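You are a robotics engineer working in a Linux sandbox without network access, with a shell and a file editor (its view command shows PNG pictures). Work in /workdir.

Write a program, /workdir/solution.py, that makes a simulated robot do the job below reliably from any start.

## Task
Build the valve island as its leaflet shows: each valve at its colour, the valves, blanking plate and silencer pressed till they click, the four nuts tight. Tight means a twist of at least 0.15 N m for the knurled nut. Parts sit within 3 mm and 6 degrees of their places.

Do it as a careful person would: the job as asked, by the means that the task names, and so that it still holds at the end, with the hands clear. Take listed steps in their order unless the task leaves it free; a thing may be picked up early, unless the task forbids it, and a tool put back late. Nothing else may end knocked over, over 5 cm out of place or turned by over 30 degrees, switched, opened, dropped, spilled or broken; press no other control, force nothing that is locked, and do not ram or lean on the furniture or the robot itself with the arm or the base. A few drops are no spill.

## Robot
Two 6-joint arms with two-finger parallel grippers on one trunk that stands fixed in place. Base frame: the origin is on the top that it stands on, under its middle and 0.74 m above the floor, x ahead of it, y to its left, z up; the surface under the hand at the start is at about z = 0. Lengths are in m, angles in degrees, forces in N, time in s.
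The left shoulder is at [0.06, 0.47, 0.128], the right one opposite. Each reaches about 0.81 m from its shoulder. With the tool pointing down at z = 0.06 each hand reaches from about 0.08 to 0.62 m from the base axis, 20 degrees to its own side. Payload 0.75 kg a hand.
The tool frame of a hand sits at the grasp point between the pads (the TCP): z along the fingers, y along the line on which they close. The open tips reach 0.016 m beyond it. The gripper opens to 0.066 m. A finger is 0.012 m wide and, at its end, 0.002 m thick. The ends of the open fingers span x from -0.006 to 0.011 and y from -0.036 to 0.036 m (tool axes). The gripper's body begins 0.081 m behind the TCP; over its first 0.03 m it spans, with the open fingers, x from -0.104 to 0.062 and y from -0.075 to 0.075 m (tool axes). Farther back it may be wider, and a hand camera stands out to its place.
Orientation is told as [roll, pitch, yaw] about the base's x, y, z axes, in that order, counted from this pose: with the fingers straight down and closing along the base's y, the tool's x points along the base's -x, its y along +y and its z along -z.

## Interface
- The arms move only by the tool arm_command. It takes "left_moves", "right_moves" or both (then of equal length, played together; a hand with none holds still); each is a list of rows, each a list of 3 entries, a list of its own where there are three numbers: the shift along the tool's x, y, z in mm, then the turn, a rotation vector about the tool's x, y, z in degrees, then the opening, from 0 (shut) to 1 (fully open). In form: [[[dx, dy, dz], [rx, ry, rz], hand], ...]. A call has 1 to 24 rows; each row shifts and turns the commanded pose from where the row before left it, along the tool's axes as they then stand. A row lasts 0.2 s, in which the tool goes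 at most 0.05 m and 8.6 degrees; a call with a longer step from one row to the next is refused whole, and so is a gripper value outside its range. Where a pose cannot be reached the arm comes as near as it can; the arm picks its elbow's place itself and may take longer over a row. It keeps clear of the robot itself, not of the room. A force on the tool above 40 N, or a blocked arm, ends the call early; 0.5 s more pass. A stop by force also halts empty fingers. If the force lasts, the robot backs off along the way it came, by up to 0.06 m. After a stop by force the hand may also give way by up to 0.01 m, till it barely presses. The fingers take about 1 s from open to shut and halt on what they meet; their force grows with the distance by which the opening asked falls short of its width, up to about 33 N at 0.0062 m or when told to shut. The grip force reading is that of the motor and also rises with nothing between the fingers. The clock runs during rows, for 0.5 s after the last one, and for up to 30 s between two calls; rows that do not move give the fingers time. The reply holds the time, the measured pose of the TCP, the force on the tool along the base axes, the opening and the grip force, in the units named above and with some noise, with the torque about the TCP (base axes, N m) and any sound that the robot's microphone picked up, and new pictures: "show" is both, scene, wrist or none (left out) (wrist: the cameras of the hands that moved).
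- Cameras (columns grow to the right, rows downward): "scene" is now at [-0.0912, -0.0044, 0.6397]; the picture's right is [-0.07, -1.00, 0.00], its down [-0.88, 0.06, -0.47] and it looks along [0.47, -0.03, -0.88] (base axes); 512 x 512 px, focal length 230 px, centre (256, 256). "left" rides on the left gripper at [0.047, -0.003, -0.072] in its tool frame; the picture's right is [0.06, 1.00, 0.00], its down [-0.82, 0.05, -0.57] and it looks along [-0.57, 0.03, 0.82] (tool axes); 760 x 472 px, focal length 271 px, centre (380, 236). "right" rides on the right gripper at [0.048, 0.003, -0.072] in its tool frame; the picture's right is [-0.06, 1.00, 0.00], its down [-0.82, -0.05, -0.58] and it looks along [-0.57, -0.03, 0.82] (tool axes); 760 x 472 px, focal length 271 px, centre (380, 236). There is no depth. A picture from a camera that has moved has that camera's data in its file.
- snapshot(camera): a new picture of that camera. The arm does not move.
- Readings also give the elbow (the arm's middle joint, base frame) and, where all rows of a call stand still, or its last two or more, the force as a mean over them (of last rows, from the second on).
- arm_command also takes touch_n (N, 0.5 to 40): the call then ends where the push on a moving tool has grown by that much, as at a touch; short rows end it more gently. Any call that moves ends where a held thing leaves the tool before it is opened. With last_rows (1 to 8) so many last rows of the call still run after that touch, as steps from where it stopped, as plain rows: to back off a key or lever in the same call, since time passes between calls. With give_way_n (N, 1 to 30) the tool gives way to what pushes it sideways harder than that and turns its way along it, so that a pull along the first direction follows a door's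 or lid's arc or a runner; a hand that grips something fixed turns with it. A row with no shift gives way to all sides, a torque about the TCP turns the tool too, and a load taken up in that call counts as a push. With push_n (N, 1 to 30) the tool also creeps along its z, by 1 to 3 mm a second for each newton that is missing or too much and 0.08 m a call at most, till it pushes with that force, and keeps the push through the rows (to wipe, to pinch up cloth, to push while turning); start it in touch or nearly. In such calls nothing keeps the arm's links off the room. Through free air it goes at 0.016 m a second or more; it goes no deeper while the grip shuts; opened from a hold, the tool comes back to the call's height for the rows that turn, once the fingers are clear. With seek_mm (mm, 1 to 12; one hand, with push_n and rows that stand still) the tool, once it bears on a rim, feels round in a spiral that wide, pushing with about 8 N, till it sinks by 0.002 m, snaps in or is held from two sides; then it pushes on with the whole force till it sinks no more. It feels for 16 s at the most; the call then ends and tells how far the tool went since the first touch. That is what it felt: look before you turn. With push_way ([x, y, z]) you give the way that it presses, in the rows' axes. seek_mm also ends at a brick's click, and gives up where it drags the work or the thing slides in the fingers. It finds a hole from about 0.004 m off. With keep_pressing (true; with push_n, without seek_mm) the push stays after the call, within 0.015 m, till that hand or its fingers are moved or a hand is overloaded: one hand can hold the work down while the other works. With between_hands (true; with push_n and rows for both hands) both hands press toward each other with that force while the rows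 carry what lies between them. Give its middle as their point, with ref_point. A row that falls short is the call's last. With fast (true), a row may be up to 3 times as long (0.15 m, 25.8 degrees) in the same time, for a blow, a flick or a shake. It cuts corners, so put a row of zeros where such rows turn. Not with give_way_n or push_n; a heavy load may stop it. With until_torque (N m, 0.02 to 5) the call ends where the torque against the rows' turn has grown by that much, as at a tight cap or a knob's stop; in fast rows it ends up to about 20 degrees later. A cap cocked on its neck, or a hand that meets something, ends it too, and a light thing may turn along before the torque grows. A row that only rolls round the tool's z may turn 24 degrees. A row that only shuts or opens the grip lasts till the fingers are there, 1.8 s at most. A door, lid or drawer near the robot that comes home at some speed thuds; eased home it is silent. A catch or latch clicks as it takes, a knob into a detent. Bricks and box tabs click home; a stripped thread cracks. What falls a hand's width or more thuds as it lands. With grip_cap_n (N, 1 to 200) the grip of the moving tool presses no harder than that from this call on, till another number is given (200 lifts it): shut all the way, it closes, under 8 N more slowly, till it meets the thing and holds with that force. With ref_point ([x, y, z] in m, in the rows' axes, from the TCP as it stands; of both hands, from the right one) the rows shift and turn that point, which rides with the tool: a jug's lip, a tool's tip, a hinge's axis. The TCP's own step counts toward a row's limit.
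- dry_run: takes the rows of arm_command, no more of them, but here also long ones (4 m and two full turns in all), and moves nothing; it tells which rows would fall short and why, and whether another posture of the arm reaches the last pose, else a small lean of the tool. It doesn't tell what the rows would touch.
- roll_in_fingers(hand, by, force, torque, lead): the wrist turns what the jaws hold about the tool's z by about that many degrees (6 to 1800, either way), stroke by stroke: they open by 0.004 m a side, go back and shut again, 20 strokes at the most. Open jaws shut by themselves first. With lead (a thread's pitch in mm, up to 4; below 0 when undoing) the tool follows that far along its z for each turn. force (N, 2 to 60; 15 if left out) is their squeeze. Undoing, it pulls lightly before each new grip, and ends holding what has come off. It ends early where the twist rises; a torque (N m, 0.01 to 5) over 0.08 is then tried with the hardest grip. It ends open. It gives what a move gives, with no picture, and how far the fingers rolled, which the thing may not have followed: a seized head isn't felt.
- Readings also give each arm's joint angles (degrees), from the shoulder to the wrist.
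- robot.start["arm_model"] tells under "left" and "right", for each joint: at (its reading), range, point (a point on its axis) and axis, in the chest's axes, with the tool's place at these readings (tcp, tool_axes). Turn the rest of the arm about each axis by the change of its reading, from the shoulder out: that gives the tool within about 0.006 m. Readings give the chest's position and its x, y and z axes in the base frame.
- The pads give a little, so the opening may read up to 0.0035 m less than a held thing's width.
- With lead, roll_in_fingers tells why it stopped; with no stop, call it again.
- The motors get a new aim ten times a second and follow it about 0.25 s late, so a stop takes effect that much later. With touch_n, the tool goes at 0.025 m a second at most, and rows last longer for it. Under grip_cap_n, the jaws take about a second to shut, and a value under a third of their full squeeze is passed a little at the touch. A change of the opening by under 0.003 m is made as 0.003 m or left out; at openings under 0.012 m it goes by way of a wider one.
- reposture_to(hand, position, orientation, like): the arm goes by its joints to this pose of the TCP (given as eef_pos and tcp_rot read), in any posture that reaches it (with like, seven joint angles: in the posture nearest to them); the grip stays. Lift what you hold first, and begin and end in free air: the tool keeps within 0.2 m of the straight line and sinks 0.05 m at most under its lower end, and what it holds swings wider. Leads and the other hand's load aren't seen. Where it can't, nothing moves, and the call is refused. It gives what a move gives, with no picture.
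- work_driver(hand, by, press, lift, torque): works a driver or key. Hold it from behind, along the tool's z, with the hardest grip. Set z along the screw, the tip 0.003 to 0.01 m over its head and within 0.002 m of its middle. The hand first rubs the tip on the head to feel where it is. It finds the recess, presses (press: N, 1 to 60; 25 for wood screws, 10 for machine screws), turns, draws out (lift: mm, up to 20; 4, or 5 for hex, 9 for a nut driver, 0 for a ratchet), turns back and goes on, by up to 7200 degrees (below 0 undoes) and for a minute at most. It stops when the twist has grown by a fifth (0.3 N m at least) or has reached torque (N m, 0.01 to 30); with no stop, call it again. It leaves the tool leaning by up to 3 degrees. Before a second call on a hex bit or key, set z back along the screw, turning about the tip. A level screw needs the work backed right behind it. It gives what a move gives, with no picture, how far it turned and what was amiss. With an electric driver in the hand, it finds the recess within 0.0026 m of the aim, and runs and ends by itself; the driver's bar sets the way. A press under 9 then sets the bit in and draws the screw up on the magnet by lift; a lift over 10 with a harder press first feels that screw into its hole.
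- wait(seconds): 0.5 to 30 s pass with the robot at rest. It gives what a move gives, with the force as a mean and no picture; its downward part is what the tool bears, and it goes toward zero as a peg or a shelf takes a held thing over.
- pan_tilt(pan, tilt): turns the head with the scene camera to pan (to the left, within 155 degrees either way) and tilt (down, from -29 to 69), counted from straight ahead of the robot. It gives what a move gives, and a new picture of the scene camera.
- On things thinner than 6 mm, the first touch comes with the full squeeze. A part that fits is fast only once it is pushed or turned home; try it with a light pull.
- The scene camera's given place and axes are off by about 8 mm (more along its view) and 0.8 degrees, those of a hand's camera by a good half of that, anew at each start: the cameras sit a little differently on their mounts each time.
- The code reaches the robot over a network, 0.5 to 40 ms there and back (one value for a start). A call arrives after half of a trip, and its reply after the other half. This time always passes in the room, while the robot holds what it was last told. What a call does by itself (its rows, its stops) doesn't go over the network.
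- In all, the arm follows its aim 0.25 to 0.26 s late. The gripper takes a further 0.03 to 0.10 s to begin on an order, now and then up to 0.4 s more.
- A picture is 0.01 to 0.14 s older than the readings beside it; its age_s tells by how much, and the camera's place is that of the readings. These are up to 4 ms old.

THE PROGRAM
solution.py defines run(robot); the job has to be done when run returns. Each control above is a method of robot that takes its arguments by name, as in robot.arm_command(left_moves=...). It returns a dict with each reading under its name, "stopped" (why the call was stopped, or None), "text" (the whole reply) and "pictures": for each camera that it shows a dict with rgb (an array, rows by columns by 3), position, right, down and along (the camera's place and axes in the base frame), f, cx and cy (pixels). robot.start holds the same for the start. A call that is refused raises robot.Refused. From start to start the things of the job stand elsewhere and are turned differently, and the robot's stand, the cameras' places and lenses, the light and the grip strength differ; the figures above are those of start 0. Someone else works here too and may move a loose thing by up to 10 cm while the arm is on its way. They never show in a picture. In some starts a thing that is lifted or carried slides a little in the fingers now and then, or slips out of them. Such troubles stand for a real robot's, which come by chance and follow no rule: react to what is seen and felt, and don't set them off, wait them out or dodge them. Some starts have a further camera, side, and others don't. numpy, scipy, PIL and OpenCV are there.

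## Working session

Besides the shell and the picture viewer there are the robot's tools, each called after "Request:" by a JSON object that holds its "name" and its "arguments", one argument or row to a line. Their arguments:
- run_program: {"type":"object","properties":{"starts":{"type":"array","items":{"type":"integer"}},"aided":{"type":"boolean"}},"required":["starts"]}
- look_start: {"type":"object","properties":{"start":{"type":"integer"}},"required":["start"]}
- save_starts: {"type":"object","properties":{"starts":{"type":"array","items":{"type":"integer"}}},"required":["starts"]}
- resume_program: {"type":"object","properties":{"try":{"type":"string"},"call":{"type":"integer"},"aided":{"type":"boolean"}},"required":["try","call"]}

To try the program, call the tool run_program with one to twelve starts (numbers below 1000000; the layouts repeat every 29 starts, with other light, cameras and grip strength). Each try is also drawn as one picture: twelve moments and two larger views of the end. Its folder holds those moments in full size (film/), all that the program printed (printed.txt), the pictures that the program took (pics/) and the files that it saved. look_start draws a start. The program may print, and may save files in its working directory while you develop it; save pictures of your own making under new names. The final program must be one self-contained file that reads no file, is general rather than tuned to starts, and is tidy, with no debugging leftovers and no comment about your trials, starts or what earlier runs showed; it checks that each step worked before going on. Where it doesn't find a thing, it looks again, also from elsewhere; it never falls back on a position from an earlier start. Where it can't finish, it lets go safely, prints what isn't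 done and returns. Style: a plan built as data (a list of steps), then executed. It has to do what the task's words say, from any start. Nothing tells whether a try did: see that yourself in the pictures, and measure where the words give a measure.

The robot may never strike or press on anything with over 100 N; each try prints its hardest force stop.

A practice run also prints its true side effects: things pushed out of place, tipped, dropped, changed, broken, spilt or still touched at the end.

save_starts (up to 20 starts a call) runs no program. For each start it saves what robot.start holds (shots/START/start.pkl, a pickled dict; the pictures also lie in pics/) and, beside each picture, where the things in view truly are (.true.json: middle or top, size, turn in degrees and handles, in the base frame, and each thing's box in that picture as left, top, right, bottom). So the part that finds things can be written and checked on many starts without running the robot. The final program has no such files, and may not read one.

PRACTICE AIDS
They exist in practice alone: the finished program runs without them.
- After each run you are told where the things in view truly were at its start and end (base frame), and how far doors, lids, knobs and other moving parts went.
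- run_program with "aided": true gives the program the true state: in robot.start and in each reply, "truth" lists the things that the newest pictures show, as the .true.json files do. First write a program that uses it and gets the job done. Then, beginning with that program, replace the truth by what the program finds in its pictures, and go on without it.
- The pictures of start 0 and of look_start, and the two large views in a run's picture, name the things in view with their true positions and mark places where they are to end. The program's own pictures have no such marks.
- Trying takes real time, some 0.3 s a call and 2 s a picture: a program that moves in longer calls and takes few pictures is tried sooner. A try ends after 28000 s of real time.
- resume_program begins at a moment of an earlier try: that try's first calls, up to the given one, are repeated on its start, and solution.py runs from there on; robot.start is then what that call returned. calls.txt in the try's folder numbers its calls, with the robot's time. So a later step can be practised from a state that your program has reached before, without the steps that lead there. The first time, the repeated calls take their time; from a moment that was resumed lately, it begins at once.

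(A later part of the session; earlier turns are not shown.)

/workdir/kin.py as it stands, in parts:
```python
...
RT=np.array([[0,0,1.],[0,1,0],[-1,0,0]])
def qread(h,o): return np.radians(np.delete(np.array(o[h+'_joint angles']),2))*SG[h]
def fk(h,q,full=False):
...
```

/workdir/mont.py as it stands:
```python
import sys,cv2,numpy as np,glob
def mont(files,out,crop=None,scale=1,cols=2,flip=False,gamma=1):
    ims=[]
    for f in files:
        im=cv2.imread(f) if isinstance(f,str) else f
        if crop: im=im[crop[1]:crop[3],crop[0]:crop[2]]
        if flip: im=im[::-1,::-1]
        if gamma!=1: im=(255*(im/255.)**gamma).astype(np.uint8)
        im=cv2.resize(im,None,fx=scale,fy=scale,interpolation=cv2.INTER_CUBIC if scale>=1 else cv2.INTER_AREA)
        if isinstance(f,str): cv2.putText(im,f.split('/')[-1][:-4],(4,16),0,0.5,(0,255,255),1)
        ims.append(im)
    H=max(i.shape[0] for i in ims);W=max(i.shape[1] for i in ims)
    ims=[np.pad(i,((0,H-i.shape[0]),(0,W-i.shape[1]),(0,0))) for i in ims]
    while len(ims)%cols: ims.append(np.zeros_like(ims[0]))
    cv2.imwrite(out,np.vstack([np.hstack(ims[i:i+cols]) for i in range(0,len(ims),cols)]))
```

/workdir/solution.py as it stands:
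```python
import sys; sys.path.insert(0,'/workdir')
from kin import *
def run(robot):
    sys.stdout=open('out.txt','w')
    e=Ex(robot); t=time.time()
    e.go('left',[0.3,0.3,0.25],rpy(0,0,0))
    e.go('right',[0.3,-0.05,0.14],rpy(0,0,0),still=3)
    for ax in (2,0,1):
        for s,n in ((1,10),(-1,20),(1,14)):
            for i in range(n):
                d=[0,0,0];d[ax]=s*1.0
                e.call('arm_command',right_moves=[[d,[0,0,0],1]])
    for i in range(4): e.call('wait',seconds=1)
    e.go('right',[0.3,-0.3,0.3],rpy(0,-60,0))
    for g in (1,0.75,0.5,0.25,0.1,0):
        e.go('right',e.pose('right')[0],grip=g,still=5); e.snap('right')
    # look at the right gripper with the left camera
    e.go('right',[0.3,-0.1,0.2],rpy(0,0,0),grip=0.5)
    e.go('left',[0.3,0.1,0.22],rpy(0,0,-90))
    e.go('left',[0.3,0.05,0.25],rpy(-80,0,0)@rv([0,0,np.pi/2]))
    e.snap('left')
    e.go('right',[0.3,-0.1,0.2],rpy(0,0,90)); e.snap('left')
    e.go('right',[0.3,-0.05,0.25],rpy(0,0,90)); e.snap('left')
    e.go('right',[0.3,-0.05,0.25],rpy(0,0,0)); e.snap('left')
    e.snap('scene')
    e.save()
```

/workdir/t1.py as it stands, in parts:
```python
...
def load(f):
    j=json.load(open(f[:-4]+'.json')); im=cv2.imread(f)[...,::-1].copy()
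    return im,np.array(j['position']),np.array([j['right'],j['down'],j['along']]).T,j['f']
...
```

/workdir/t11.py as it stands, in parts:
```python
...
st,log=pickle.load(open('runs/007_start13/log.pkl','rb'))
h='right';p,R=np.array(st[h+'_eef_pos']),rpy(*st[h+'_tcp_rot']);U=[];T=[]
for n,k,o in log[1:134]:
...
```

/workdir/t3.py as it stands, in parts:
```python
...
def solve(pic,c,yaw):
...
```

View /workdir/v/a.png

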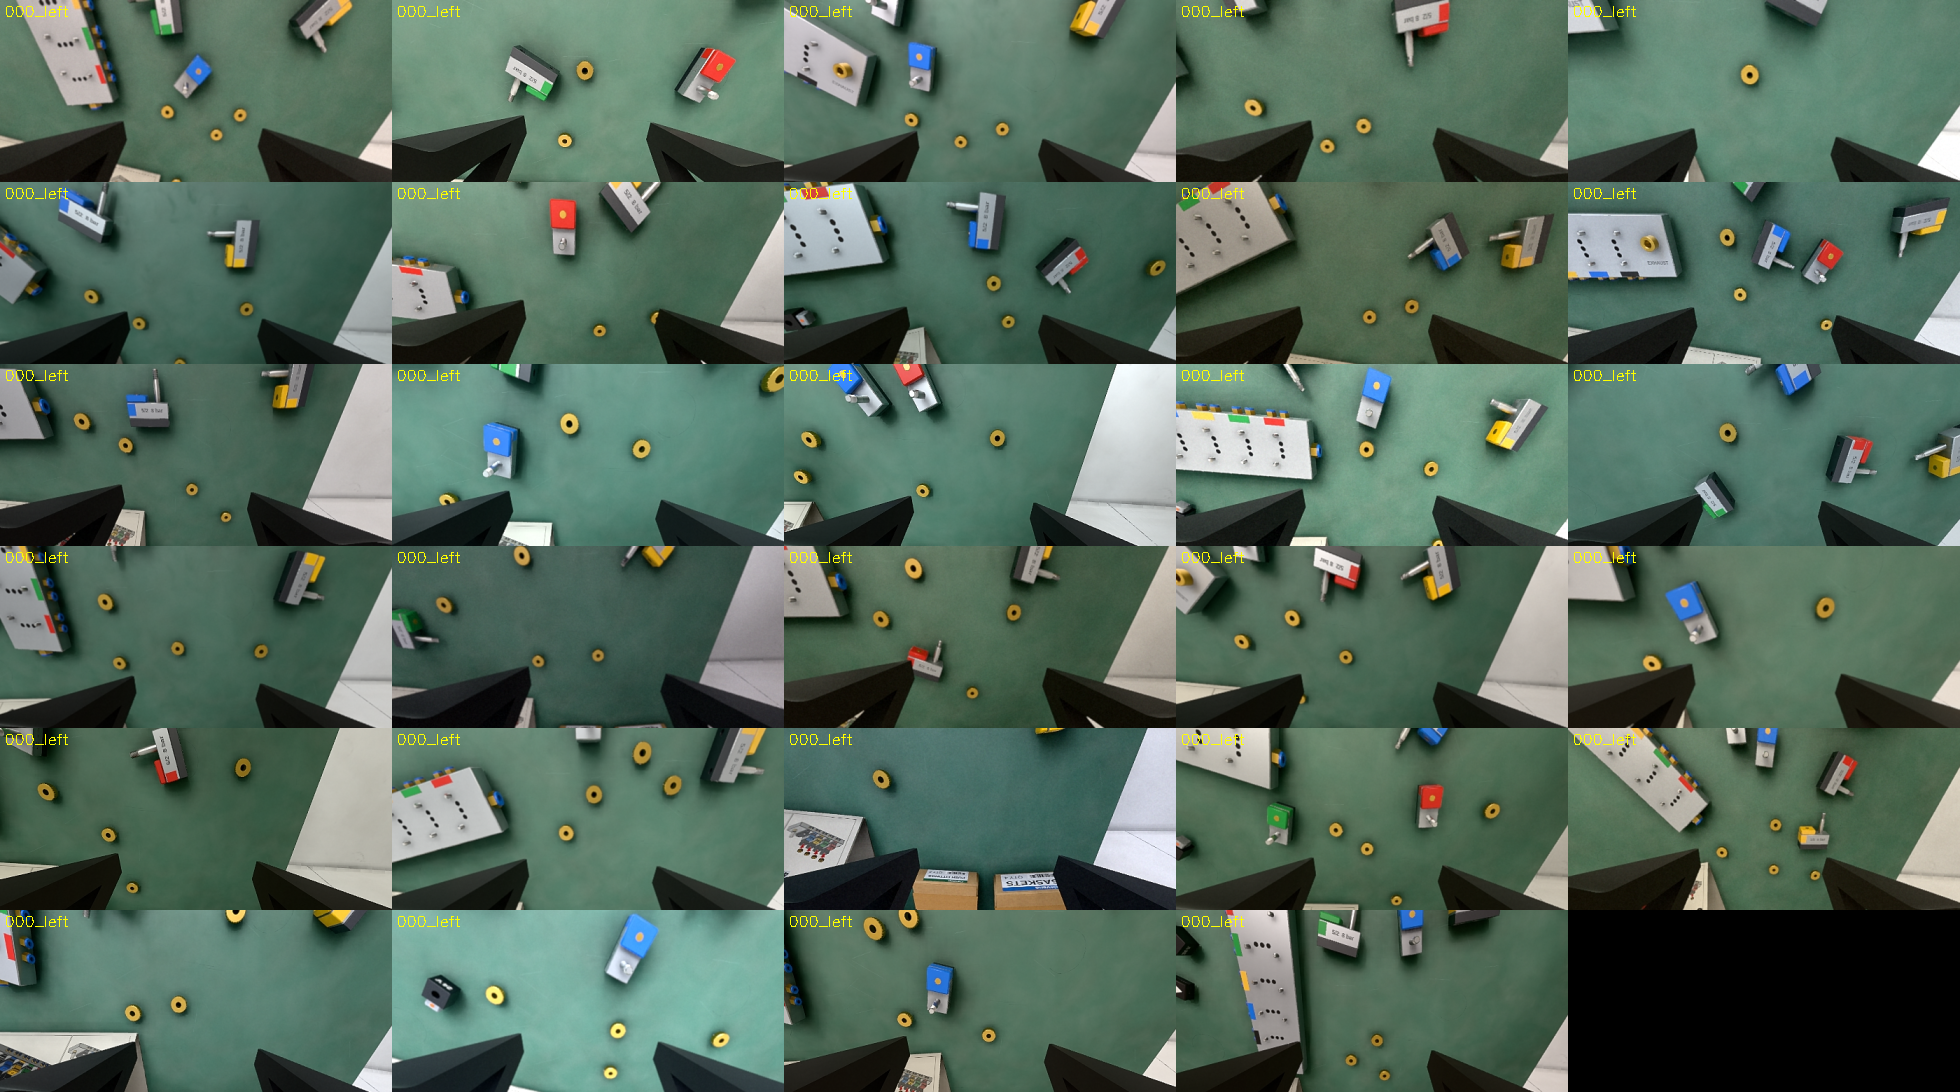

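View /workdir/v/b.png

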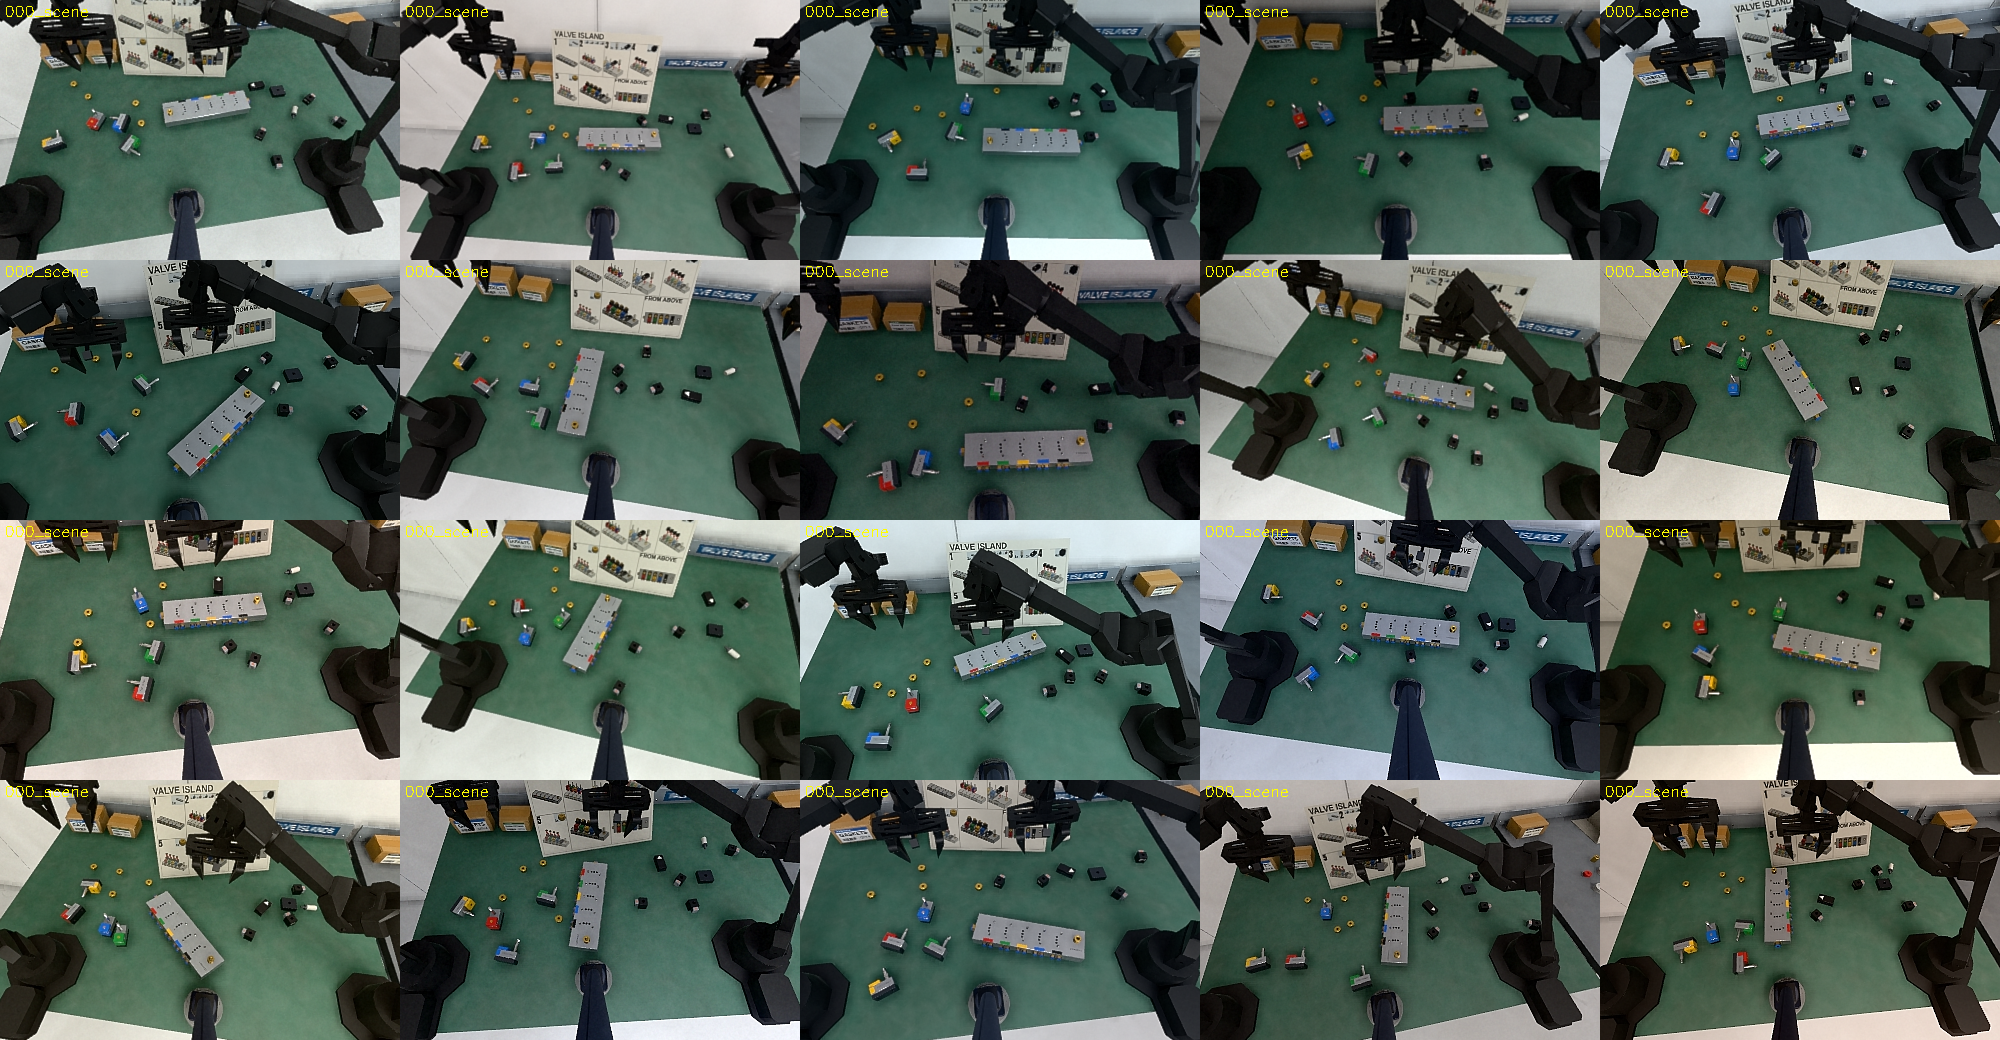

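```bash
mkdir -p /workdir/src; cd /workdir
cat > src/a_geometry.py <<'EOF'
"""Builds the valve island.

Lengths are in mm, forces in N, and poses are 4 x 4 matrices in the base frame. The parts are found by
drawing their shapes and comparing the drawings with the pictures. The manifold doubles as the gauge on
which each arm's joint offsets and camera mount are measured before the work begins.
"""
import itertools
import math
from collections import namedtuple

import cv2
import numpy as np
from scipy.optimize import least_squares
from scipy.spatial.transform import Rotation

cv2.setNumThreads(1)


# ---------------------------------------------------------------- poses

X, Y, Z = np.eye(3)


def rotation(vector):
    """The matrix of a rotation vector in radians."""
    return cv2.Rodrigues(np.array(vector, float))[0]


def turn(axis, degrees):
    """The pose that turns about an axis through the origin."""
    return pose(axes=rotation(np.asarray(axis) * math.radians(degrees)))


def pose(place=(0, 0, 0), axes=np.eye(3)):
    matrix = np.eye(4)
    matrix[:3, :3], matrix[:3, 3] = axes, place
    return matrix


def inverse(matrix):
    return pose(-matrix[:3, :3].T @ matrix[:3, 3], matrix[:3, :3].T)


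def apply(matrix, points):
    return np.asarray(points) @ matrix[:3, :3].T + matrix[:3, 3]


def as_pose(six):
    """The pose of a shift and a rotation vector."""
    return pose(six[:3], rotation(six[3:]))


def as_six(matrix):
    return np.r_[matrix[:3, 3], Rotation.from_matrix(matrix[:3, :3]).as_rotvec()]


def norm(vectors):
    return np.linalg.norm(vectors, axis=-1)


def unit(vectors):
    return vectors / (norm(vectors)[..., None] + 1e-12)


def angle(a, b):
    """The angle between two directions, in degrees."""
    return math.degrees(math.acos(np.clip(unit(a) @ unit(b), -1, 1)))


def heading(direction):
    return math.degrees(math.atan2(direction[1], direction[0]))


# ---------------------------------------------------------------- the arms' kinematics

SHOULDER = {"left": np.array([60, 470, 128.0]), "right": np.array([60, -470, 128.0])}
JOINT_SIGNS = {"left": np.array([-1, 1, 1, -1, 1, -1]), "right": np.ones(6)}
UPPER_ARM, FOREARM, HAND = np.array([59.55, 0, 300]), 300.0, 200.0
TOOL_ON_FLANGE = np.array([[0, 0, 1.0], [0, 1, 0], [-1, 0, 0]])
FINGERS_DOWN = np.diag([-1.0, 1, -1])
JOINT_LIMITS = np.radians([[-170, -95, 22, -150, 12, -168], [170, 66, 170, 150, 121, 168]])


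def chain(side, joints):
    """The tool's pose, and a point on each joint's axis and the axis itself."""
    waist = rotation(Z * joints[0])
    upper = waist @ rotation(Y * joints[1])
    fore = upper @ rotation(Y * (joints[2] - math.pi / 2))
    rolled = fore @ rotation(X * joints[3])
    hand = rolled @ rotation(Y * joints[4])
    elbow = SHOULDER[side] + upper @ UPPER_ARM
    wrist = elbow + fore[:, 0] * FOREARM
    tool = pose(wrist + hand[:, 0] * HAND, hand @ rotation(X * joints[5]) @ TOOL_ON_FLANGE)
    points = np.array([SHOULDER[side], SHOULDER[side], elbow, wrist, wrist, wrist])
    return tool, points, np.array([Z, waist[:, 1], waist[:, 1], fore[:, 0], rolled[:, 1], hand[:, 0]])


def forward(side, joints):
    return chain(side, joints)[0]


def backward(side, tool):
    """The joint angles for a pose of the tool, elbow up; None beyond the reach."""
    x, y, z = tool[:3, 3] - HAND * tool[:3, 2] - SHOULDER[side]
    upper, span = norm(UPPER_ARM), math.hypot(x, y, z)
    if not 20 < span < upper + FOREARM:
        return None
    crook = math.atan2(UPPER_ARM[0], UPPER_ARM[2])
    waist = math.atan2(y, x)
    shoulder = (math.atan2(math.hypot(x, y), z) - crook
                - math.acos((upper ** 2 + span ** 2 - FOREARM ** 2) / (2 * upper * span)))
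    elbow = math.pi + crook - math.acos((upper ** 2 + FOREARM ** 2 - span ** 2) / (2 * upper * FOREARM))
    fore = rotation(Z * waist) @ rotation(Y * (shoulder + elbow - math.pi / 2))
    m = fore.T @ tool[:3, :3] @ TOOL_ON_FLANGE.T
    return np.array([waist, shoulder, elbow, math.atan2(m[1, 0], -m[2, 0]),
                     math.acos(np.clip(m[0, 0], -1, 1)), math.atan2(m[0, 1], m[0, 2])])


EOF
cat > src/b_shapes.py <<'EOF'
# ---------------------------------------------------------------- the shapes of the things

# A paint is the colour of a face that looks up and that of an upright one, which mirrors the mat.
MAT = np.array([70, 112, 90], np.float32)
PAINT = {
    "black": ((42, 40, 42), (20, 27, 24)), "hole": ((10, 12, 10), (10, 12, 10)),
    "silver": ((165, 165, 165), (70, 88, 78)), "steel": ((175, 175, 172), (140, 145, 140)),
    "grey": ((130, 130, 132), (85, 95, 90)), "collar": ((85, 85, 87), (55, 62, 58)),
    "white": ((215, 212, 200), (150, 160, 145)), "brass": ((200, 155, 55), (100, 90, 25)),
    "orange": ((235, 110, 55), (170, 85, 40)), "red": ((210, 45, 38), (135, 35, 28)),
    "green": ((45, 150, 62), (22, 100, 35)), "yellow": ((235, 180, 45), (160, 130, 25)),
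    "blue": ((35, 105, 210), (18, 72, 135)),
}
# Eight corners, the four lower ones first; a radius makes it an upright rod; exact: its edges are fitted.
Solid = namedtuple("Solid", "corners radius paint exact")
FACES = np.array([(0, 1, 2, 3), (4, 5, 6, 7), (0, 1, 5, 4), (1, 2, 6, 5), (2, 3, 7, 6), (3, 0, 4, 7)])
EDGES = [(4, 5), (5, 6), (6, 7), (7, 4), (0, 1), (1, 2), (2, 3), (3, 0), (0, 4), (1, 5), (2, 6), (3, 7)]


def prism(outline, z, paint, exact=True, radius=0):
    return Solid(np.array([(x, y, level) for level in z for x, y in outline], float), radius, paint, exact)


def box(x, y, z, paint, exact=True, radius=0):
    return prism([(x[0], y[0]), (x[1], y[0]), (x[1], y[1]), (x[0], y[1])], z, paint, exact, radius)


def rod(x, y, radius, z, paint, exact=True):
    return box((x - radius, x + radius), (y - radius, y + radius), z, paint, exact, radius)


def decal(level):
    """The heights of a print on a face."""
    return level, level + 0.05


class Shape:
    """Convex solids in a thing's own frame: they can be drawn, and give points along their edges."""

    def __init__(self, solids, spacing=2.0):
        self.solids, self.spacing = solids, spacing
        corners = np.array([s.corners for s in solids])
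        self.low, self.high = corners.min(1), corners.max(1)
        self.centres = corners.mean(1)
        self.middle = (self.low.min(0) + self.high.max(0)) / 2
        self.size = self.high.max(0) - self.low.min(0)
        faces = corners[:, FACES]
        normals = unit(np.cross(faces[:, :, 2] - faces[:, :, 0], faces[:, :, 3] - faces[:, :, 1]))
        self.normals = normals * np.sign((normals * (faces.mean(2) - self.centres[:, None])).sum(2))[..., None]
        self.levels = (self.normals * faces.mean(2)).sum(2)
        self.radii = np.array([s.radius for s in solids], float)
        self.paints = np.array([PAINT[s.paint] for s in solids], np.float32)
        self.bulky = self.high[:, 2] - self.low[:, 2] > 0.5
        rows = [row for index, s in enumerate(solids) if s.exact for row in self._edges_of(index, s)]
        self.edges = np.array(rows).reshape(-1, 7)

    def _edges_of(self, index, solid):
        if solid.radius:
            count = max(8, round(2 * math.pi * solid.radius / self.spacing))
            for z in (self.high[index, 2], self.low[index, 2])[:1 + int(self.bulky[index])]:
                for a in np.arange(count) * 2 * math.pi / count:
                    out = np.array([math.cos(a), math.sin(a), 0])
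                    yield (*(np.r_[self.centres[index, :2], z] + solid.radius * out), -out[1], out[0], 0, index)
            return
        for i, j in EDGES[:12 if self.bulky[index] else 4]:
            a, b = solid.corners[[i, j]]
            count = int(norm(b - a) / self.spacing)
            for share in np.linspace(0, 1, count + 1)[1:-1]:
                yield (*(a + (b - a) * share), *unit(b - a), index)

    def outline(self, eye):
        """Rows of point, tangent and solid along all edges, with the rods' outlines as seen from the eye."""
        rows = [self.edges]
        for index in np.flatnonzero((self.radii > 0) & self.bulky):
            toward, radius = (eye - self.centres[index])[:2], self.radii[index]
            if self.solids[index].exact and norm(toward) > 1.5 * radius:
                for sign in (-1, 1):
                    a = math.atan2(toward[1], toward[0]) + sign * math.acos(radius / norm(toward))
                    x, y = self.centres[index, :2] + radius * np.array([math.cos(a), math.sin(a)])
                    heights = np.arange(self.low[index, 2] + 1, self.high[index, 2] - 0.9, self.spacing)
                    rows += [[(x, y, z, 0, 0, 1, index)] for z in heights]
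        return np.vstack(rows)

    def hit(self, eye, rays):
        """For each ray: how far along it the shape begins (inf if nowhere), the solid there and its normal."""
        toward = (rays @ self.normals.reshape(-1, 3).T).reshape(len(rays), -1, 6).astype(np.float32)
        toward[np.abs(toward) < 1e-9] = 1e-9
        reach = (self.levels - self.normals @ eye).astype(np.float32) / toward
        entries = np.where(toward < 0, reach, -np.inf)
        face = entries.argmax(2)
        enter, leave = entries.max(2), np.where(toward > 0, reach, np.inf).min(2)
        round_ = np.flatnonzero(self.radii)
        if len(round_):
            offset = eye[:2] - self.centres[round_, :2]
            a, b = (rays[:, :2] ** 2).sum(1)[:, None] + 1e-12, rays[:, :2] @ offset.T
            root = b * b - a * ((offset ** 2).sum(1) - self.radii[round_] ** 2)
            half = np.sqrt(np.maximum(root, 0))
            near = np.where(root > 0, (-b - half) / a, np.inf)
            face[:, round_] = np.where(near > enter[:, round_], 6, face[:, round_])
            enter[:, round_] = np.maximum(enter[:, round_], near)
            leave[:, round_] = np.minimum(leave[:, round_], (-b + half) / a)
        enter[(enter >= leave) | (enter <= 0)] = np.inf
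        solid = enter.argmin(1)
        every = np.arange(len(rays))
        depth, face = enter[every, solid], face[every, solid]
        normal = self.normals[solid, face % 6]
        wall = (face == 6) & np.isfinite(depth)
        normal[wall] = unit((eye + rays[wall] * depth[wall, None] - self.centres[solid[wall]]) * [1, 1, 0])
        return depth, solid, normal

    def clearance(self, points):
        """How far each point is from the boxes round the solids."""
        gaps = np.maximum(self.low[self.bulky] - points[:, None], points[:, None] - self.high[self.bulky])
        return (norm(np.maximum(gaps, 0)) + np.minimum(gaps.max(2), 0)).min(1)


TOP = 34.0  # the manifold's top above the table
STATIONS = {"red": -110, "green": -62, "yellow": -14, "blue": 34, "black": 82}
PORT = np.array([132, 8, 50.0])
STEM_Y, BODY_TOP, STEM_TOP, COIL_HEIGHT, NUT_HEIGHT = 14.0, 30.0, 72.0, 28.0, 14.0


def manifold_shape():
    solids = [box((-154, 154), (-41, 41), (0, TOP), "silver"),
              box((-165, -154), (-8, 8), (9, 25), "brass", False),
              rod(*PORT[:2], 10, (TOP, PORT[2]), "brass"), rod(*PORT[:2], 4.5, decal(PORT[2]), "hole", False)]
    for paint, x in STATIONS.items():
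        solids += [box((x - 14, x + 14), (-41, -33), decal(TOP), paint),
                   box((x - 16, x + 16), (-49, -41), (11, 23), "collar", False)]
        solids += [rod(x - 4, y, 3, decal(TOP), "hole") for y in (-9, 0, 9)]
        solids += [rod(x + dx, y, 3, (TOP, TOP + 8), "steel", False) for dx, y in ((0, -20), (7, 20))]
    return Shape(solids, 4.0)


def valve_shape(paint):
    return Shape([box((-15, 15), (-30, 30), (0, 14), "black"), box((-15, 15), (-30, 30), (14, BODY_TOP), "silver"),
                  box((-15.1, 15.1), (-30.1, -20), (16, BODY_TOP - 0.1), paint, False),
                  box((-14, 14), (-30, -2), (BODY_TOP, 37), paint),
                  rod(0, STEM_Y, 4.5, (BODY_TOP, 60), "steel"), rod(0, STEM_Y, 4, (60, STEM_TOP), "steel"),
                  rod(0, -16, 4, decal(37), "brass")])


SHAPES = {
    "manifold": manifold_shape(),
    **{f"{paint} valve": valve_shape(paint) for paint in ("red", "green", "yellow", "blue")},
    "blanking plate": Shape([box((-15, 15), (-30, 30), (0, 20), "black"),
                             prism([(-8, -9), (8, -9), (0.05, -24), (-0.05, -24)], decal(20), "white")]),
    "silencer": Shape([rod(0, 0, 4.5, (0, 15), "collar"), rod(0, 0, 9, (15, 22), "collar"),
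                       rod(0, 0, 9, (22, 54), "white")]),
    "coil": Shape([box((-14, 14), (-14, 14), (0, COIL_HEIGHT), "black"), rod(0, 0, 5, decal(COIL_HEIGHT), "hole"),
                   box((-9, 9), (14, 26), (5, 23), "grey"), rod(0, 20, 2.5, decal(23), "orange")]),
    "nut": Shape([rod(0, 0, 11.3, (0, NUT_HEIGHT), "brass"), rod(0, 0, 4, decal(NUT_HEIGHT), "hole")], 1.5),
    "holder": Shape([box((-25, 25), (-22, 22), (0, 18), "black"), rod(0, 0, 5, decal(18), "hole")]),
}


def fingers_shape(gap):
    """The two fingers in the tool's frame: a wedge each, and its bulky root."""
    solids = []
    for s in (-1, 1):
        y = s * gap / 2
        wedge = [(18.8, y + s * 3.8, -39.4), (-20.5, y + s * 3.5, -39.4), (-20.5, y + s * 20.5, -39.4),
                 (18.8, y + s * 20.8, -39.4), (7.3, y - s * 0.6, 15.5), (-2.8, y - s * 0.6, 15.9),
                 (-2.8, y + s * 0.4, 15.9), (7.3, y + s * 0.4, 15.5)]
        solids += [Solid(np.array(wedge), 0, "black", True),
                   box((-30, 29), sorted((y + s * 2.5, y + s * 25)), (-70, -38), "black", False)]
    return Shape(solids, 1.5)


EOF
cat > src/c_vision.py <<'EOF'
# ---------------------------------------------------------------- seeing

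Body = namedtuple("Body", "shape pose")
Fit = namedtuple("Fit", "pose quality count sharpness")


class View:
    """A picture with its camera's pose. The fingers, if they show, hide what lies behind them."""

    def __init__(self, picture, camera, fingers=None):
        self.rgb, self.f = picture["rgb"], picture["f"]
        self.centre = np.array([picture["cx"], picture["cy"]]) - 0.5
        self.camera, self.hiding = camera, [fingers] if fingers else []

    @property
    def eye(self):
        return self.camera[:3, 3]

    def pixels(self, points):
        local = apply(inverse(self.camera), points)
        return local[..., :2] / np.maximum(local[..., 2:], 1) * self.f + self.centre

    def rays(self, pixels):
        flat = (np.asarray(pixels, float) - self.centre) / self.f
        return np.concatenate([flat, np.ones_like(flat[..., :1])], -1) @ self.camera[:3, :3].T

    def at_height(self, pixels, z):
        rays = self.rays(pixels)
        return self.eye + rays * ((z - self.eye[2]) / np.minimum(rays[..., 2:], -1e-3))

    def shows(self, pixels, margin=2):
        return ((pixels > margin) & (pixels < np.array(self.rgb.shape[1::-1]) - 1 - margin)).all(-1)

    def colours(self, pixels, blur=0.0):
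        image = self.rgb.astype(np.float32)
        if blur > 0.4:
            image = cv2.GaussianBlur(image, (0, 0), blur)
        return cv2.remap(image, pixels.astype(np.float32), None, cv2.INTER_CUBIC, borderMode=cv2.BORDER_REPLICATE)


def told_camera(picture):
    axes = Rotation.from_matrix(np.array([picture["right"], picture["down"], picture["along"]]).T).as_matrix()
    return pose(np.array(picture["position"]) * 1000, axes)


def draw(bodies, eye, rays):
    """For each ray: the body that it meets first (-1 for the mat), the solid in it, and the colour there."""
    nearest = np.full(len(rays), np.inf)
    body, solid, colour = np.full(len(rays), -1), np.zeros(len(rays), int), np.tile(MAT, (len(rays), 1))
    for index, (shape, where) in enumerate(bodies):
        origin, local = apply(inverse(where), eye), rays @ where[:3, :3]
        near = np.flatnonzero(norm(np.cross(shape.middle - origin, unit(local))) < norm(shape.size) / 2)
        if len(near):
            depth, solids, normals = shape.hit(origin, local[near])
            first = depth < nearest[near]
            near, solids = near[first], solids[first]
            up = np.clip(normals[first] @ where[2, :3], 0, 1)[:, None]
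            nearest[near], body[near], solid[near] = depth[first], index, solids
            colour[near] = shape.paints[solids, 0] * up + shape.paints[solids, 1] * (1 - up)
    return body, solid, colour


def contrast(rgb):
    """Brightness and two hues, each counted from the mat's."""
    def measures(colour):
        total = colour.sum(-1) + 30
        return np.stack([np.log(total), 2.5 * (colour[..., 0] - colour[..., 1]) / total,
                         2.5 * (colour[..., 2] - colour[..., 1]) / total], -1)
    return np.clip(measures(np.maximum(rgb, 0)) - measures(MAT), -1.2, 1.2).astype(np.float32)


def mat_colour(colours):
    """The mat's colour among these: the commonest of the greenish ones."""
    share = colours[:, 1] / (colours[:, [0, 2]].mean(1) + 5)
    greenish = colours[(share > 1.08) & (share < 2.2) & (colours[:, 1] > 30)]
    return np.maximum(np.median(greenish if len(greenish) > 20 else colours, 0), 5)


def search(view, shape, poses, radius, others=(), cells=36):
    """Slides a drawing of the shape in each pose over the picture; gives (likeness, pose), the best first."""
    middle = np.mean([apply(p, shape.middle) for p in poses], 0)
    distance, step = norm(middle - view.eye), norm(shape.size) / cells
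    along = unit(middle - view.eye)
    right = unit(np.cross(view.camera[:3, 1], along))
    down = np.cross(along, right)
    inner, slide = cells // 2 + 5, math.ceil(radius / step)
    ticks = np.arange(-inner - slide, inner + slide + 1) * step
    grid = middle + ticks[None, :, None] * right + ticks[:, None, None] * down
    pixels, rays = view.pixels(grid), grid - view.eye
    zoom = step * view.f / distance
    colours = view.colours(pixels, 0.4 * zoom)
    hidden = draw(view.hiding, view.eye, rays.reshape(-1, 3))[0].reshape(grid.shape[:2]) >= 0
    clear = view.shows(pixels) & (cv2.dilate(hidden.astype(np.uint8), np.ones((5, 5))) == 0)
    if clear.sum() < 100:
        return [(0.0, poses[0])]
    seen = contrast(colours * MAT / mat_colour(colours[clear]))
    clear &= draw(others, view.eye, rays.reshape(-1, 3))[0].reshape(clear.shape) < 0
    seen *= clear[..., None]
    energy, results = (seen ** 2).sum(2), []
    patch = rays[slide:-slide, slide:-slide]
    for where in poses:
        body, _, colour = draw([Body(shape, where)], view.eye, patch.reshape(-1, 3))
        drawn = contrast(cv2.GaussianBlur(colour.reshape(patch.shape), (0, 0), max(0.6, 0.7 / zoom)))
        mask = cv2.dilate((body == 0).reshape(patch.shape[:2]).astype(np.float32), np.ones((7, 7)))
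        own = (drawn ** 2).sum(2)
        shown = cv2.matchTemplate(clear.astype(np.float32), own, cv2.TM_CCORR)
        around = cv2.matchTemplate(energy, mask, cv2.TM_CCORR)
        spread = np.maximum(around, 0.2 * own.sum()) * (0.7 * np.maximum(shown, 0) + 0.3 * own.sum())
        likeness = cv2.matchTemplate(seen, drawn, cv2.TM_CCORR) / np.sqrt(spread + 1e-6)
        _, best, _, (column, row) = cv2.minMaxLoc(likeness)
        own_middle = apply(where, shape.middle)
        ray = own_middle + ((column - slide) * right + (row - slide) * down) * step - view.eye
        shift = view.eye + ray * (own_middle[2] - view.eye[2]) / ray[2] - own_middle
        results.append((best, pose(shift) @ where))
    return sorted(results, key=lambda result: -result[0])


def visible_edges(view, bodies, fitted):
    """Points and tangents on the edges of the first few bodies that show, and the change of colour across them."""
    points, tangents, owners = [], [], []
    for index, (shape, where) in enumerate(bodies[:fitted]):
        rows = shape.outline(apply(inverse(where), view.eye))
        points.append(apply(where, rows[:, :3]))
        tangents.append(rows[:, 3:6] @ where[:3, :3].T)
        owners.append(np.c_[np.full(len(rows), index), rows[:, 6]])
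    points, tangents, owners = np.vstack(points), np.vstack(tangents), np.vstack(owners)
    pixels = view.pixels(points)
    lengthwise = view.pixels(points + 0.1 * tangents) - pixels
    keep = view.shows(pixels, 6) & (norm(lengthwise) > 0.003 * view.f * 10 / norm(points - view.eye))
    points, tangents, owners, pixels = points[keep], tangents[keep], owners[keep], pixels[keep]
    across = unit(lengthwise[keep]) @ np.array([[0, 1], [-1, 0]])
    rays = view.rays(np.vstack([pixels + offset * across for offset in (-1.2, 1.2, -3.5, 3.5)]))
    body, solid, colour = (a.reshape(4, len(pixels), *a.shape[1:]) for a in draw(bodies, view.eye, rays))
    own = ((body[:2] == owners[:, 0]) & (solid[:2] == owners[:, 1])).any(0)
    change = colour[1] - colour[0]
    level = (colour[0] + colour[1]).mean(1) / 2 + 25
    lone = (norm(colour[2] - colour[0]) + norm(colour[3] - colour[1])) < 0.8 * norm(change)
    keep = own & lone & (body < fitted).all(0) & (norm(change) > 0.3 * level)
    return points[keep], tangents[keep], change[keep]


def fit(view, bodies, looseness, others=(), axes=np.eye(3), ranges=(8, 5, 3, 2)):
    """Moves the bodies as one till their edges lie on the picture's.

    looseness: how far they may be off along and about the axes, in mm and degrees.
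    The result holds the first body's pose, the share of edge points that were found, their number, and
    the matrix that weighs an error of that pose in its own frame.
    """
    frame = pose(apply(bodies[0].pose, bodies[0].shape.middle), axes)
    prior = np.diag(1 / np.r_[looseness[:3], np.radians(looseness[3:])] ** 2)
    six, motion = np.zeros(6), np.eye(4)
    for reach in ranges:
        moved = [Body(shape, motion @ where) for shape, where in bodies]
        points, tangents, change = visible_edges(view, moved + list(others) + view.hiding, len(bodies))
        if len(points) < 12:
            return Fit(bodies[0].pose, 0.0, 0, np.zeros((6, 6)))
        pixels = view.pixels(points)
        across = unit(view.pixels(points + 0.1 * tangents) - pixels) @ np.array([[0, 1], [-1, 0]])
        offsets, strength = nearest_edges(view, pixels, across, change, reach)
        targets, points = pixels + offsets[:, None] * across, apply(inverse(motion), points)

        def misses(values):
            now = apply(frame @ as_pose(values) @ inverse(frame), points)
            return ((view.pixels(now) - targets) * across).sum(1)

        for width in np.array([1.0, 0.5, 0.25, 0.2]) * reach:
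            miss = misses(six)
            slopes = np.array([(misses(six + nudge) - miss) * 1e4 for nudge in np.eye(6) * 1e-4]).T
            weights = strength / (1 + (miss / width) ** 2) ** 2
            normal = slopes.T @ (slopes * weights[:, None])
            six = six - np.linalg.solve(normal + prior, slopes.T @ (weights * miss) + prior @ six)
        motion = frame @ as_pose(six) @ inverse(frame)
    found = (np.abs(misses(six)) < 1.0) & (strength > 0.25)
    result = motion @ bodies[0].pose
    carry = np.array([as_six(inverse(frame) @ result @ as_pose(nudge) @ inverse(result) @ frame) * 1e4
                      for nudge in np.eye(6) * 1e-4]).T
    return Fit(result, found.mean(), int(found.sum()), carry.T @ normal @ carry)


def nearest_edges(view, pixels, across, change, reach):
    """How far across from each pixel the picture changes colour in the way expected, and how clearly."""
    steps = np.arange(-reach - 1.5, reach + 1.6, 0.5)
    colours = view.colours(pixels[:, None] + steps[None, :, None] * across[:, None], 0.7 if reach < 6 else 1.0)
    rise = colours[:, 4:] - colours[:, :-4]
    level = (colours[:, 4:] + colours[:, :-4]).mean(2) / 2 + 25
    size = norm(rise) * ((rise * unit(change)[:, None]).sum(2) > 0)
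    offsets = steps[3:-3]
    peak = (size[:, 1:-1] >= size[:, :-2]) & (size[:, 1:-1] > size[:, 2:])
    clarity = np.minimum(size / level, 0.5)[:, 1:-1] * 2 * peak
    best = (clarity * np.exp(-0.5 * (offsets / (0.7 * reach)) ** 2)).argmax(1)
    every = np.arange(len(pixels))
    before, top, after = size[every, best], size[every, best + 1], size[every, best + 2]
    fine = np.clip(0.25 * (after - before) / np.maximum(2 * top - before - after, 1e-3), -0.25, 0.25)
    return offsets[best] + fine, clarity[every, best]


EOF
cat > build.sh <<'EOF'
cd /workdir; cat src/*.py > island.py
EOF
cat > dev.py <<'EOF'
import os; os.environ['OMP_NUM_THREADS']='1'; os.environ['OPENBLAS_NUM_THREADS']='1'
import pickle,json,glob,sys,time
import island as I
from island import *
from mont import mont
np.set_printoptions(linewidth=200,suppress=True,precision=2)
def overlay(view,bodies,others=(),scale=3,pad=25,gamma=0.75,size=None,text=None):
    pts,tan,ch=visible_edges(view,list(bodies)+list(others)+view.hiding,len(bodies))
    px=view.pixels(pts); H,W=view.rgb.shape[:2]
    allp=px if len(px) else view.pixels(apply(bodies[0].pose,bodies[0].shape.middle))[None]
    lo=np.clip(allp.min(0)-pad,0,[W-20,H-20]).astype(int); hi=np.clip(allp.max(0)+pad,lo+20,[W,H]).astype(int)
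    im=(255*(view.rgb[lo[1]:hi[1],lo[0]:hi[0],::-1]/255.)**gamma).astype(np.uint8)
    if size: scale=min(size[0]/im.shape[1],size[1]/im.shape[0])
    im=cv2.resize(im,None,fx=scale,fy=scale,interpolation=cv2.INTER_CUBIC)
    for p in px: cv2.circle(im,tuple(np.round(((p-lo+0.5)*scale-0.5)*4).astype(int)),5,(255,0,255),-1,cv2.LINE_AA,2)
    if text: cv2.putText(im,text,(2,12),0,0.45,(0,255,255),1)
    return im
def read_tool(o,h): return pose(np.array(o[h+'_eef_pos'])*1000,Rotation.from_euler('xyz',o[h+'_tcp_rot'],degrees=True).as_matrix()@FINGERS_DOWN)
def read_q(o,h): return np.radians(np.delete(o[h+'_joint angles'],2))*JOINT_SIGNS[h]
EOF
sh build.sh; cat > t12.py <<'EOF'
from dev import *
run=sys.argv[1]
st,log=pickle.load(open(run+'/log.pkl','rb'))
m=[x for x in st['truth'] if 'manifold' in x['name']][0]
M=pose(np.array(m['centre'])*[1000,1000,0])@turn(Z,m['yaw'])@pose([5.5,4,0])
ims=[];out=[]
for i,(n,k,o) in enumerate(log):
    if n!='snapshot' or k['camera']=='scene' or i%3: continue
    h=k['camera'];pic=o['pictures'][h];tool=read_tool(log[i-1][2],h)
    v=View(pic,told_camera(pic),Body(fingers_shape(66),tool)); S=SHAPES['manifold']
    t=time.time()
    r=search(v,S,[M@turn(Z,a) for a in range(-12,13,4)],45,cells=80); t1=time.time()-t
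    f=fit(v,[Body(S,r[0][1])],[15,15,15,5,5,5],ranges=(14,10,7,5,3,2))
    print(i,h,'%.2f q %.2f n %d'%(r[0][0],f.quality,f.count),as_six(inverse(M)@f.pose)*[1,1,1,57,57,57],'%.2f %.2f'%(t1,time.time()-t-t1))
    ims.append(overlay(v,[Body(S,f.pose)],size=(490,300),text=f'{i} {f.quality:.2f}'))
mont(ims[:16],'v/a.png',cols=4)
EOF
python3 t12.py runs/006_start25
```

```text
6 left 0.73 q 0.92 n 304 [-14.77   0.17 -11.4   -1.68   4.65  -3.3 ] 0.48 0.15
12 left 0.81 q 0.97 n 199 [-23.24 -11.29 -11.6   -2.91   3.98  -2.8 ] 0.43 0.10
18 left 0.72 q 0.83 n 336 [-18.57   6.74  -3.69  -2.16   4.65  -3.57] 0.44 0.15
24 left 0.84 q 0.97 n 232 [-21.84  -4.66  -2.43  -2.6    3.97  -2.85] 0.43 0.11
30 left 0.78 q 0.88 n 299 [-20.11   1.81  -8.11  -2.1    4.95  -3.57] 0.46 0.13
36 left 0.85 q 0.96 n 212 [-20.66  -8.25  -8.13  -2.12   4.1   -3.76] 0.44 0.09
42 left 0.89 q 0.81 n 270 [-14.92 -10.    -9.39   0.8    3.5   -4.19] 0.47 0.12
48 left 0.72 q 0.98 n 254 [-17.43  -4.49 -18.36  -2.61   5.02  -3.58] 0.43 0.10
54 left 0.83 q 0.95 n 220 [-21.39   0.24  -5.3   -2.24   4.24  -3.27] 0.43 0.10
60 left 0.72 q 0.73 n 228 [-11.73  -3.99 -16.82  -1.75   5.33  -4.07] 0.43 0.12
66 left 0.81 q 0.96 n 189 [-26.5  -11.69  -5.    -3.03   3.94  -3.03] 0.38 0.09
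72 left 0.84 q 0.93 n 229 [-20.51  -7.58  -4.55  -2.3    3.67  -3.15] 0.40 0.09
81 right 0.78 q 0.39 n 104 [-36.22  16.91   1.4   -1.6    1.78  -0.17] 0.42 0.13
87 right 0.89 q 0.90 n 418 [-9.78  4.88 -4.07  1.19  1.08 -0.97] 0.40 0.14
93 right 0.72 q 0.90 n 174 [-22.08  10.02   2.04   1.76   1.46  -1.48] 0.44 0.09
99 right 0.80 q 0.96 n 325 [-2.42 15.26 -4.84  2.79  1.03 -0.94] 0.37 0.11
105 right 0.81 q 0.92 n 205 [ 4.   12.32 -6.12  2.3   0.35 -0.07] 0.38 0.10
111 right 0.77 q 0.84 n 227 [-4.87 18.14 -2.25  2.13  1.65 -0.88] 0.40 0.10
117 right 0.86 q 0.90 n 300 [  6.08  10.83 -11.8    1.5    0.02  -0.24] 0.38 0.13
123 right 0.84 q 0.83 n 265 [-18.6   17.3   -3.43   2.07   0.87  -0.95] 0.40 0.12
129 right 0.83 q 0.89 n 253 [-7.26  4.77 -6.15  1.53  1.81 -1.34] 0.40 0.13
135 right 0.83 q 0.97 n 210 [-16.36   6.33  -3.15   2.26   0.62  -1.14] 0.39 0.09
141 right 0.82 q 0.93 n 271 [-0.96 17.6  -2.27  3.44  1.09 -0.79] 0.38 0.11
147 right 0.93 q 0.85 n 392 [-7.4   1.32 -5.37  0.16  0.64 -0.83] 0.39 0.14
```

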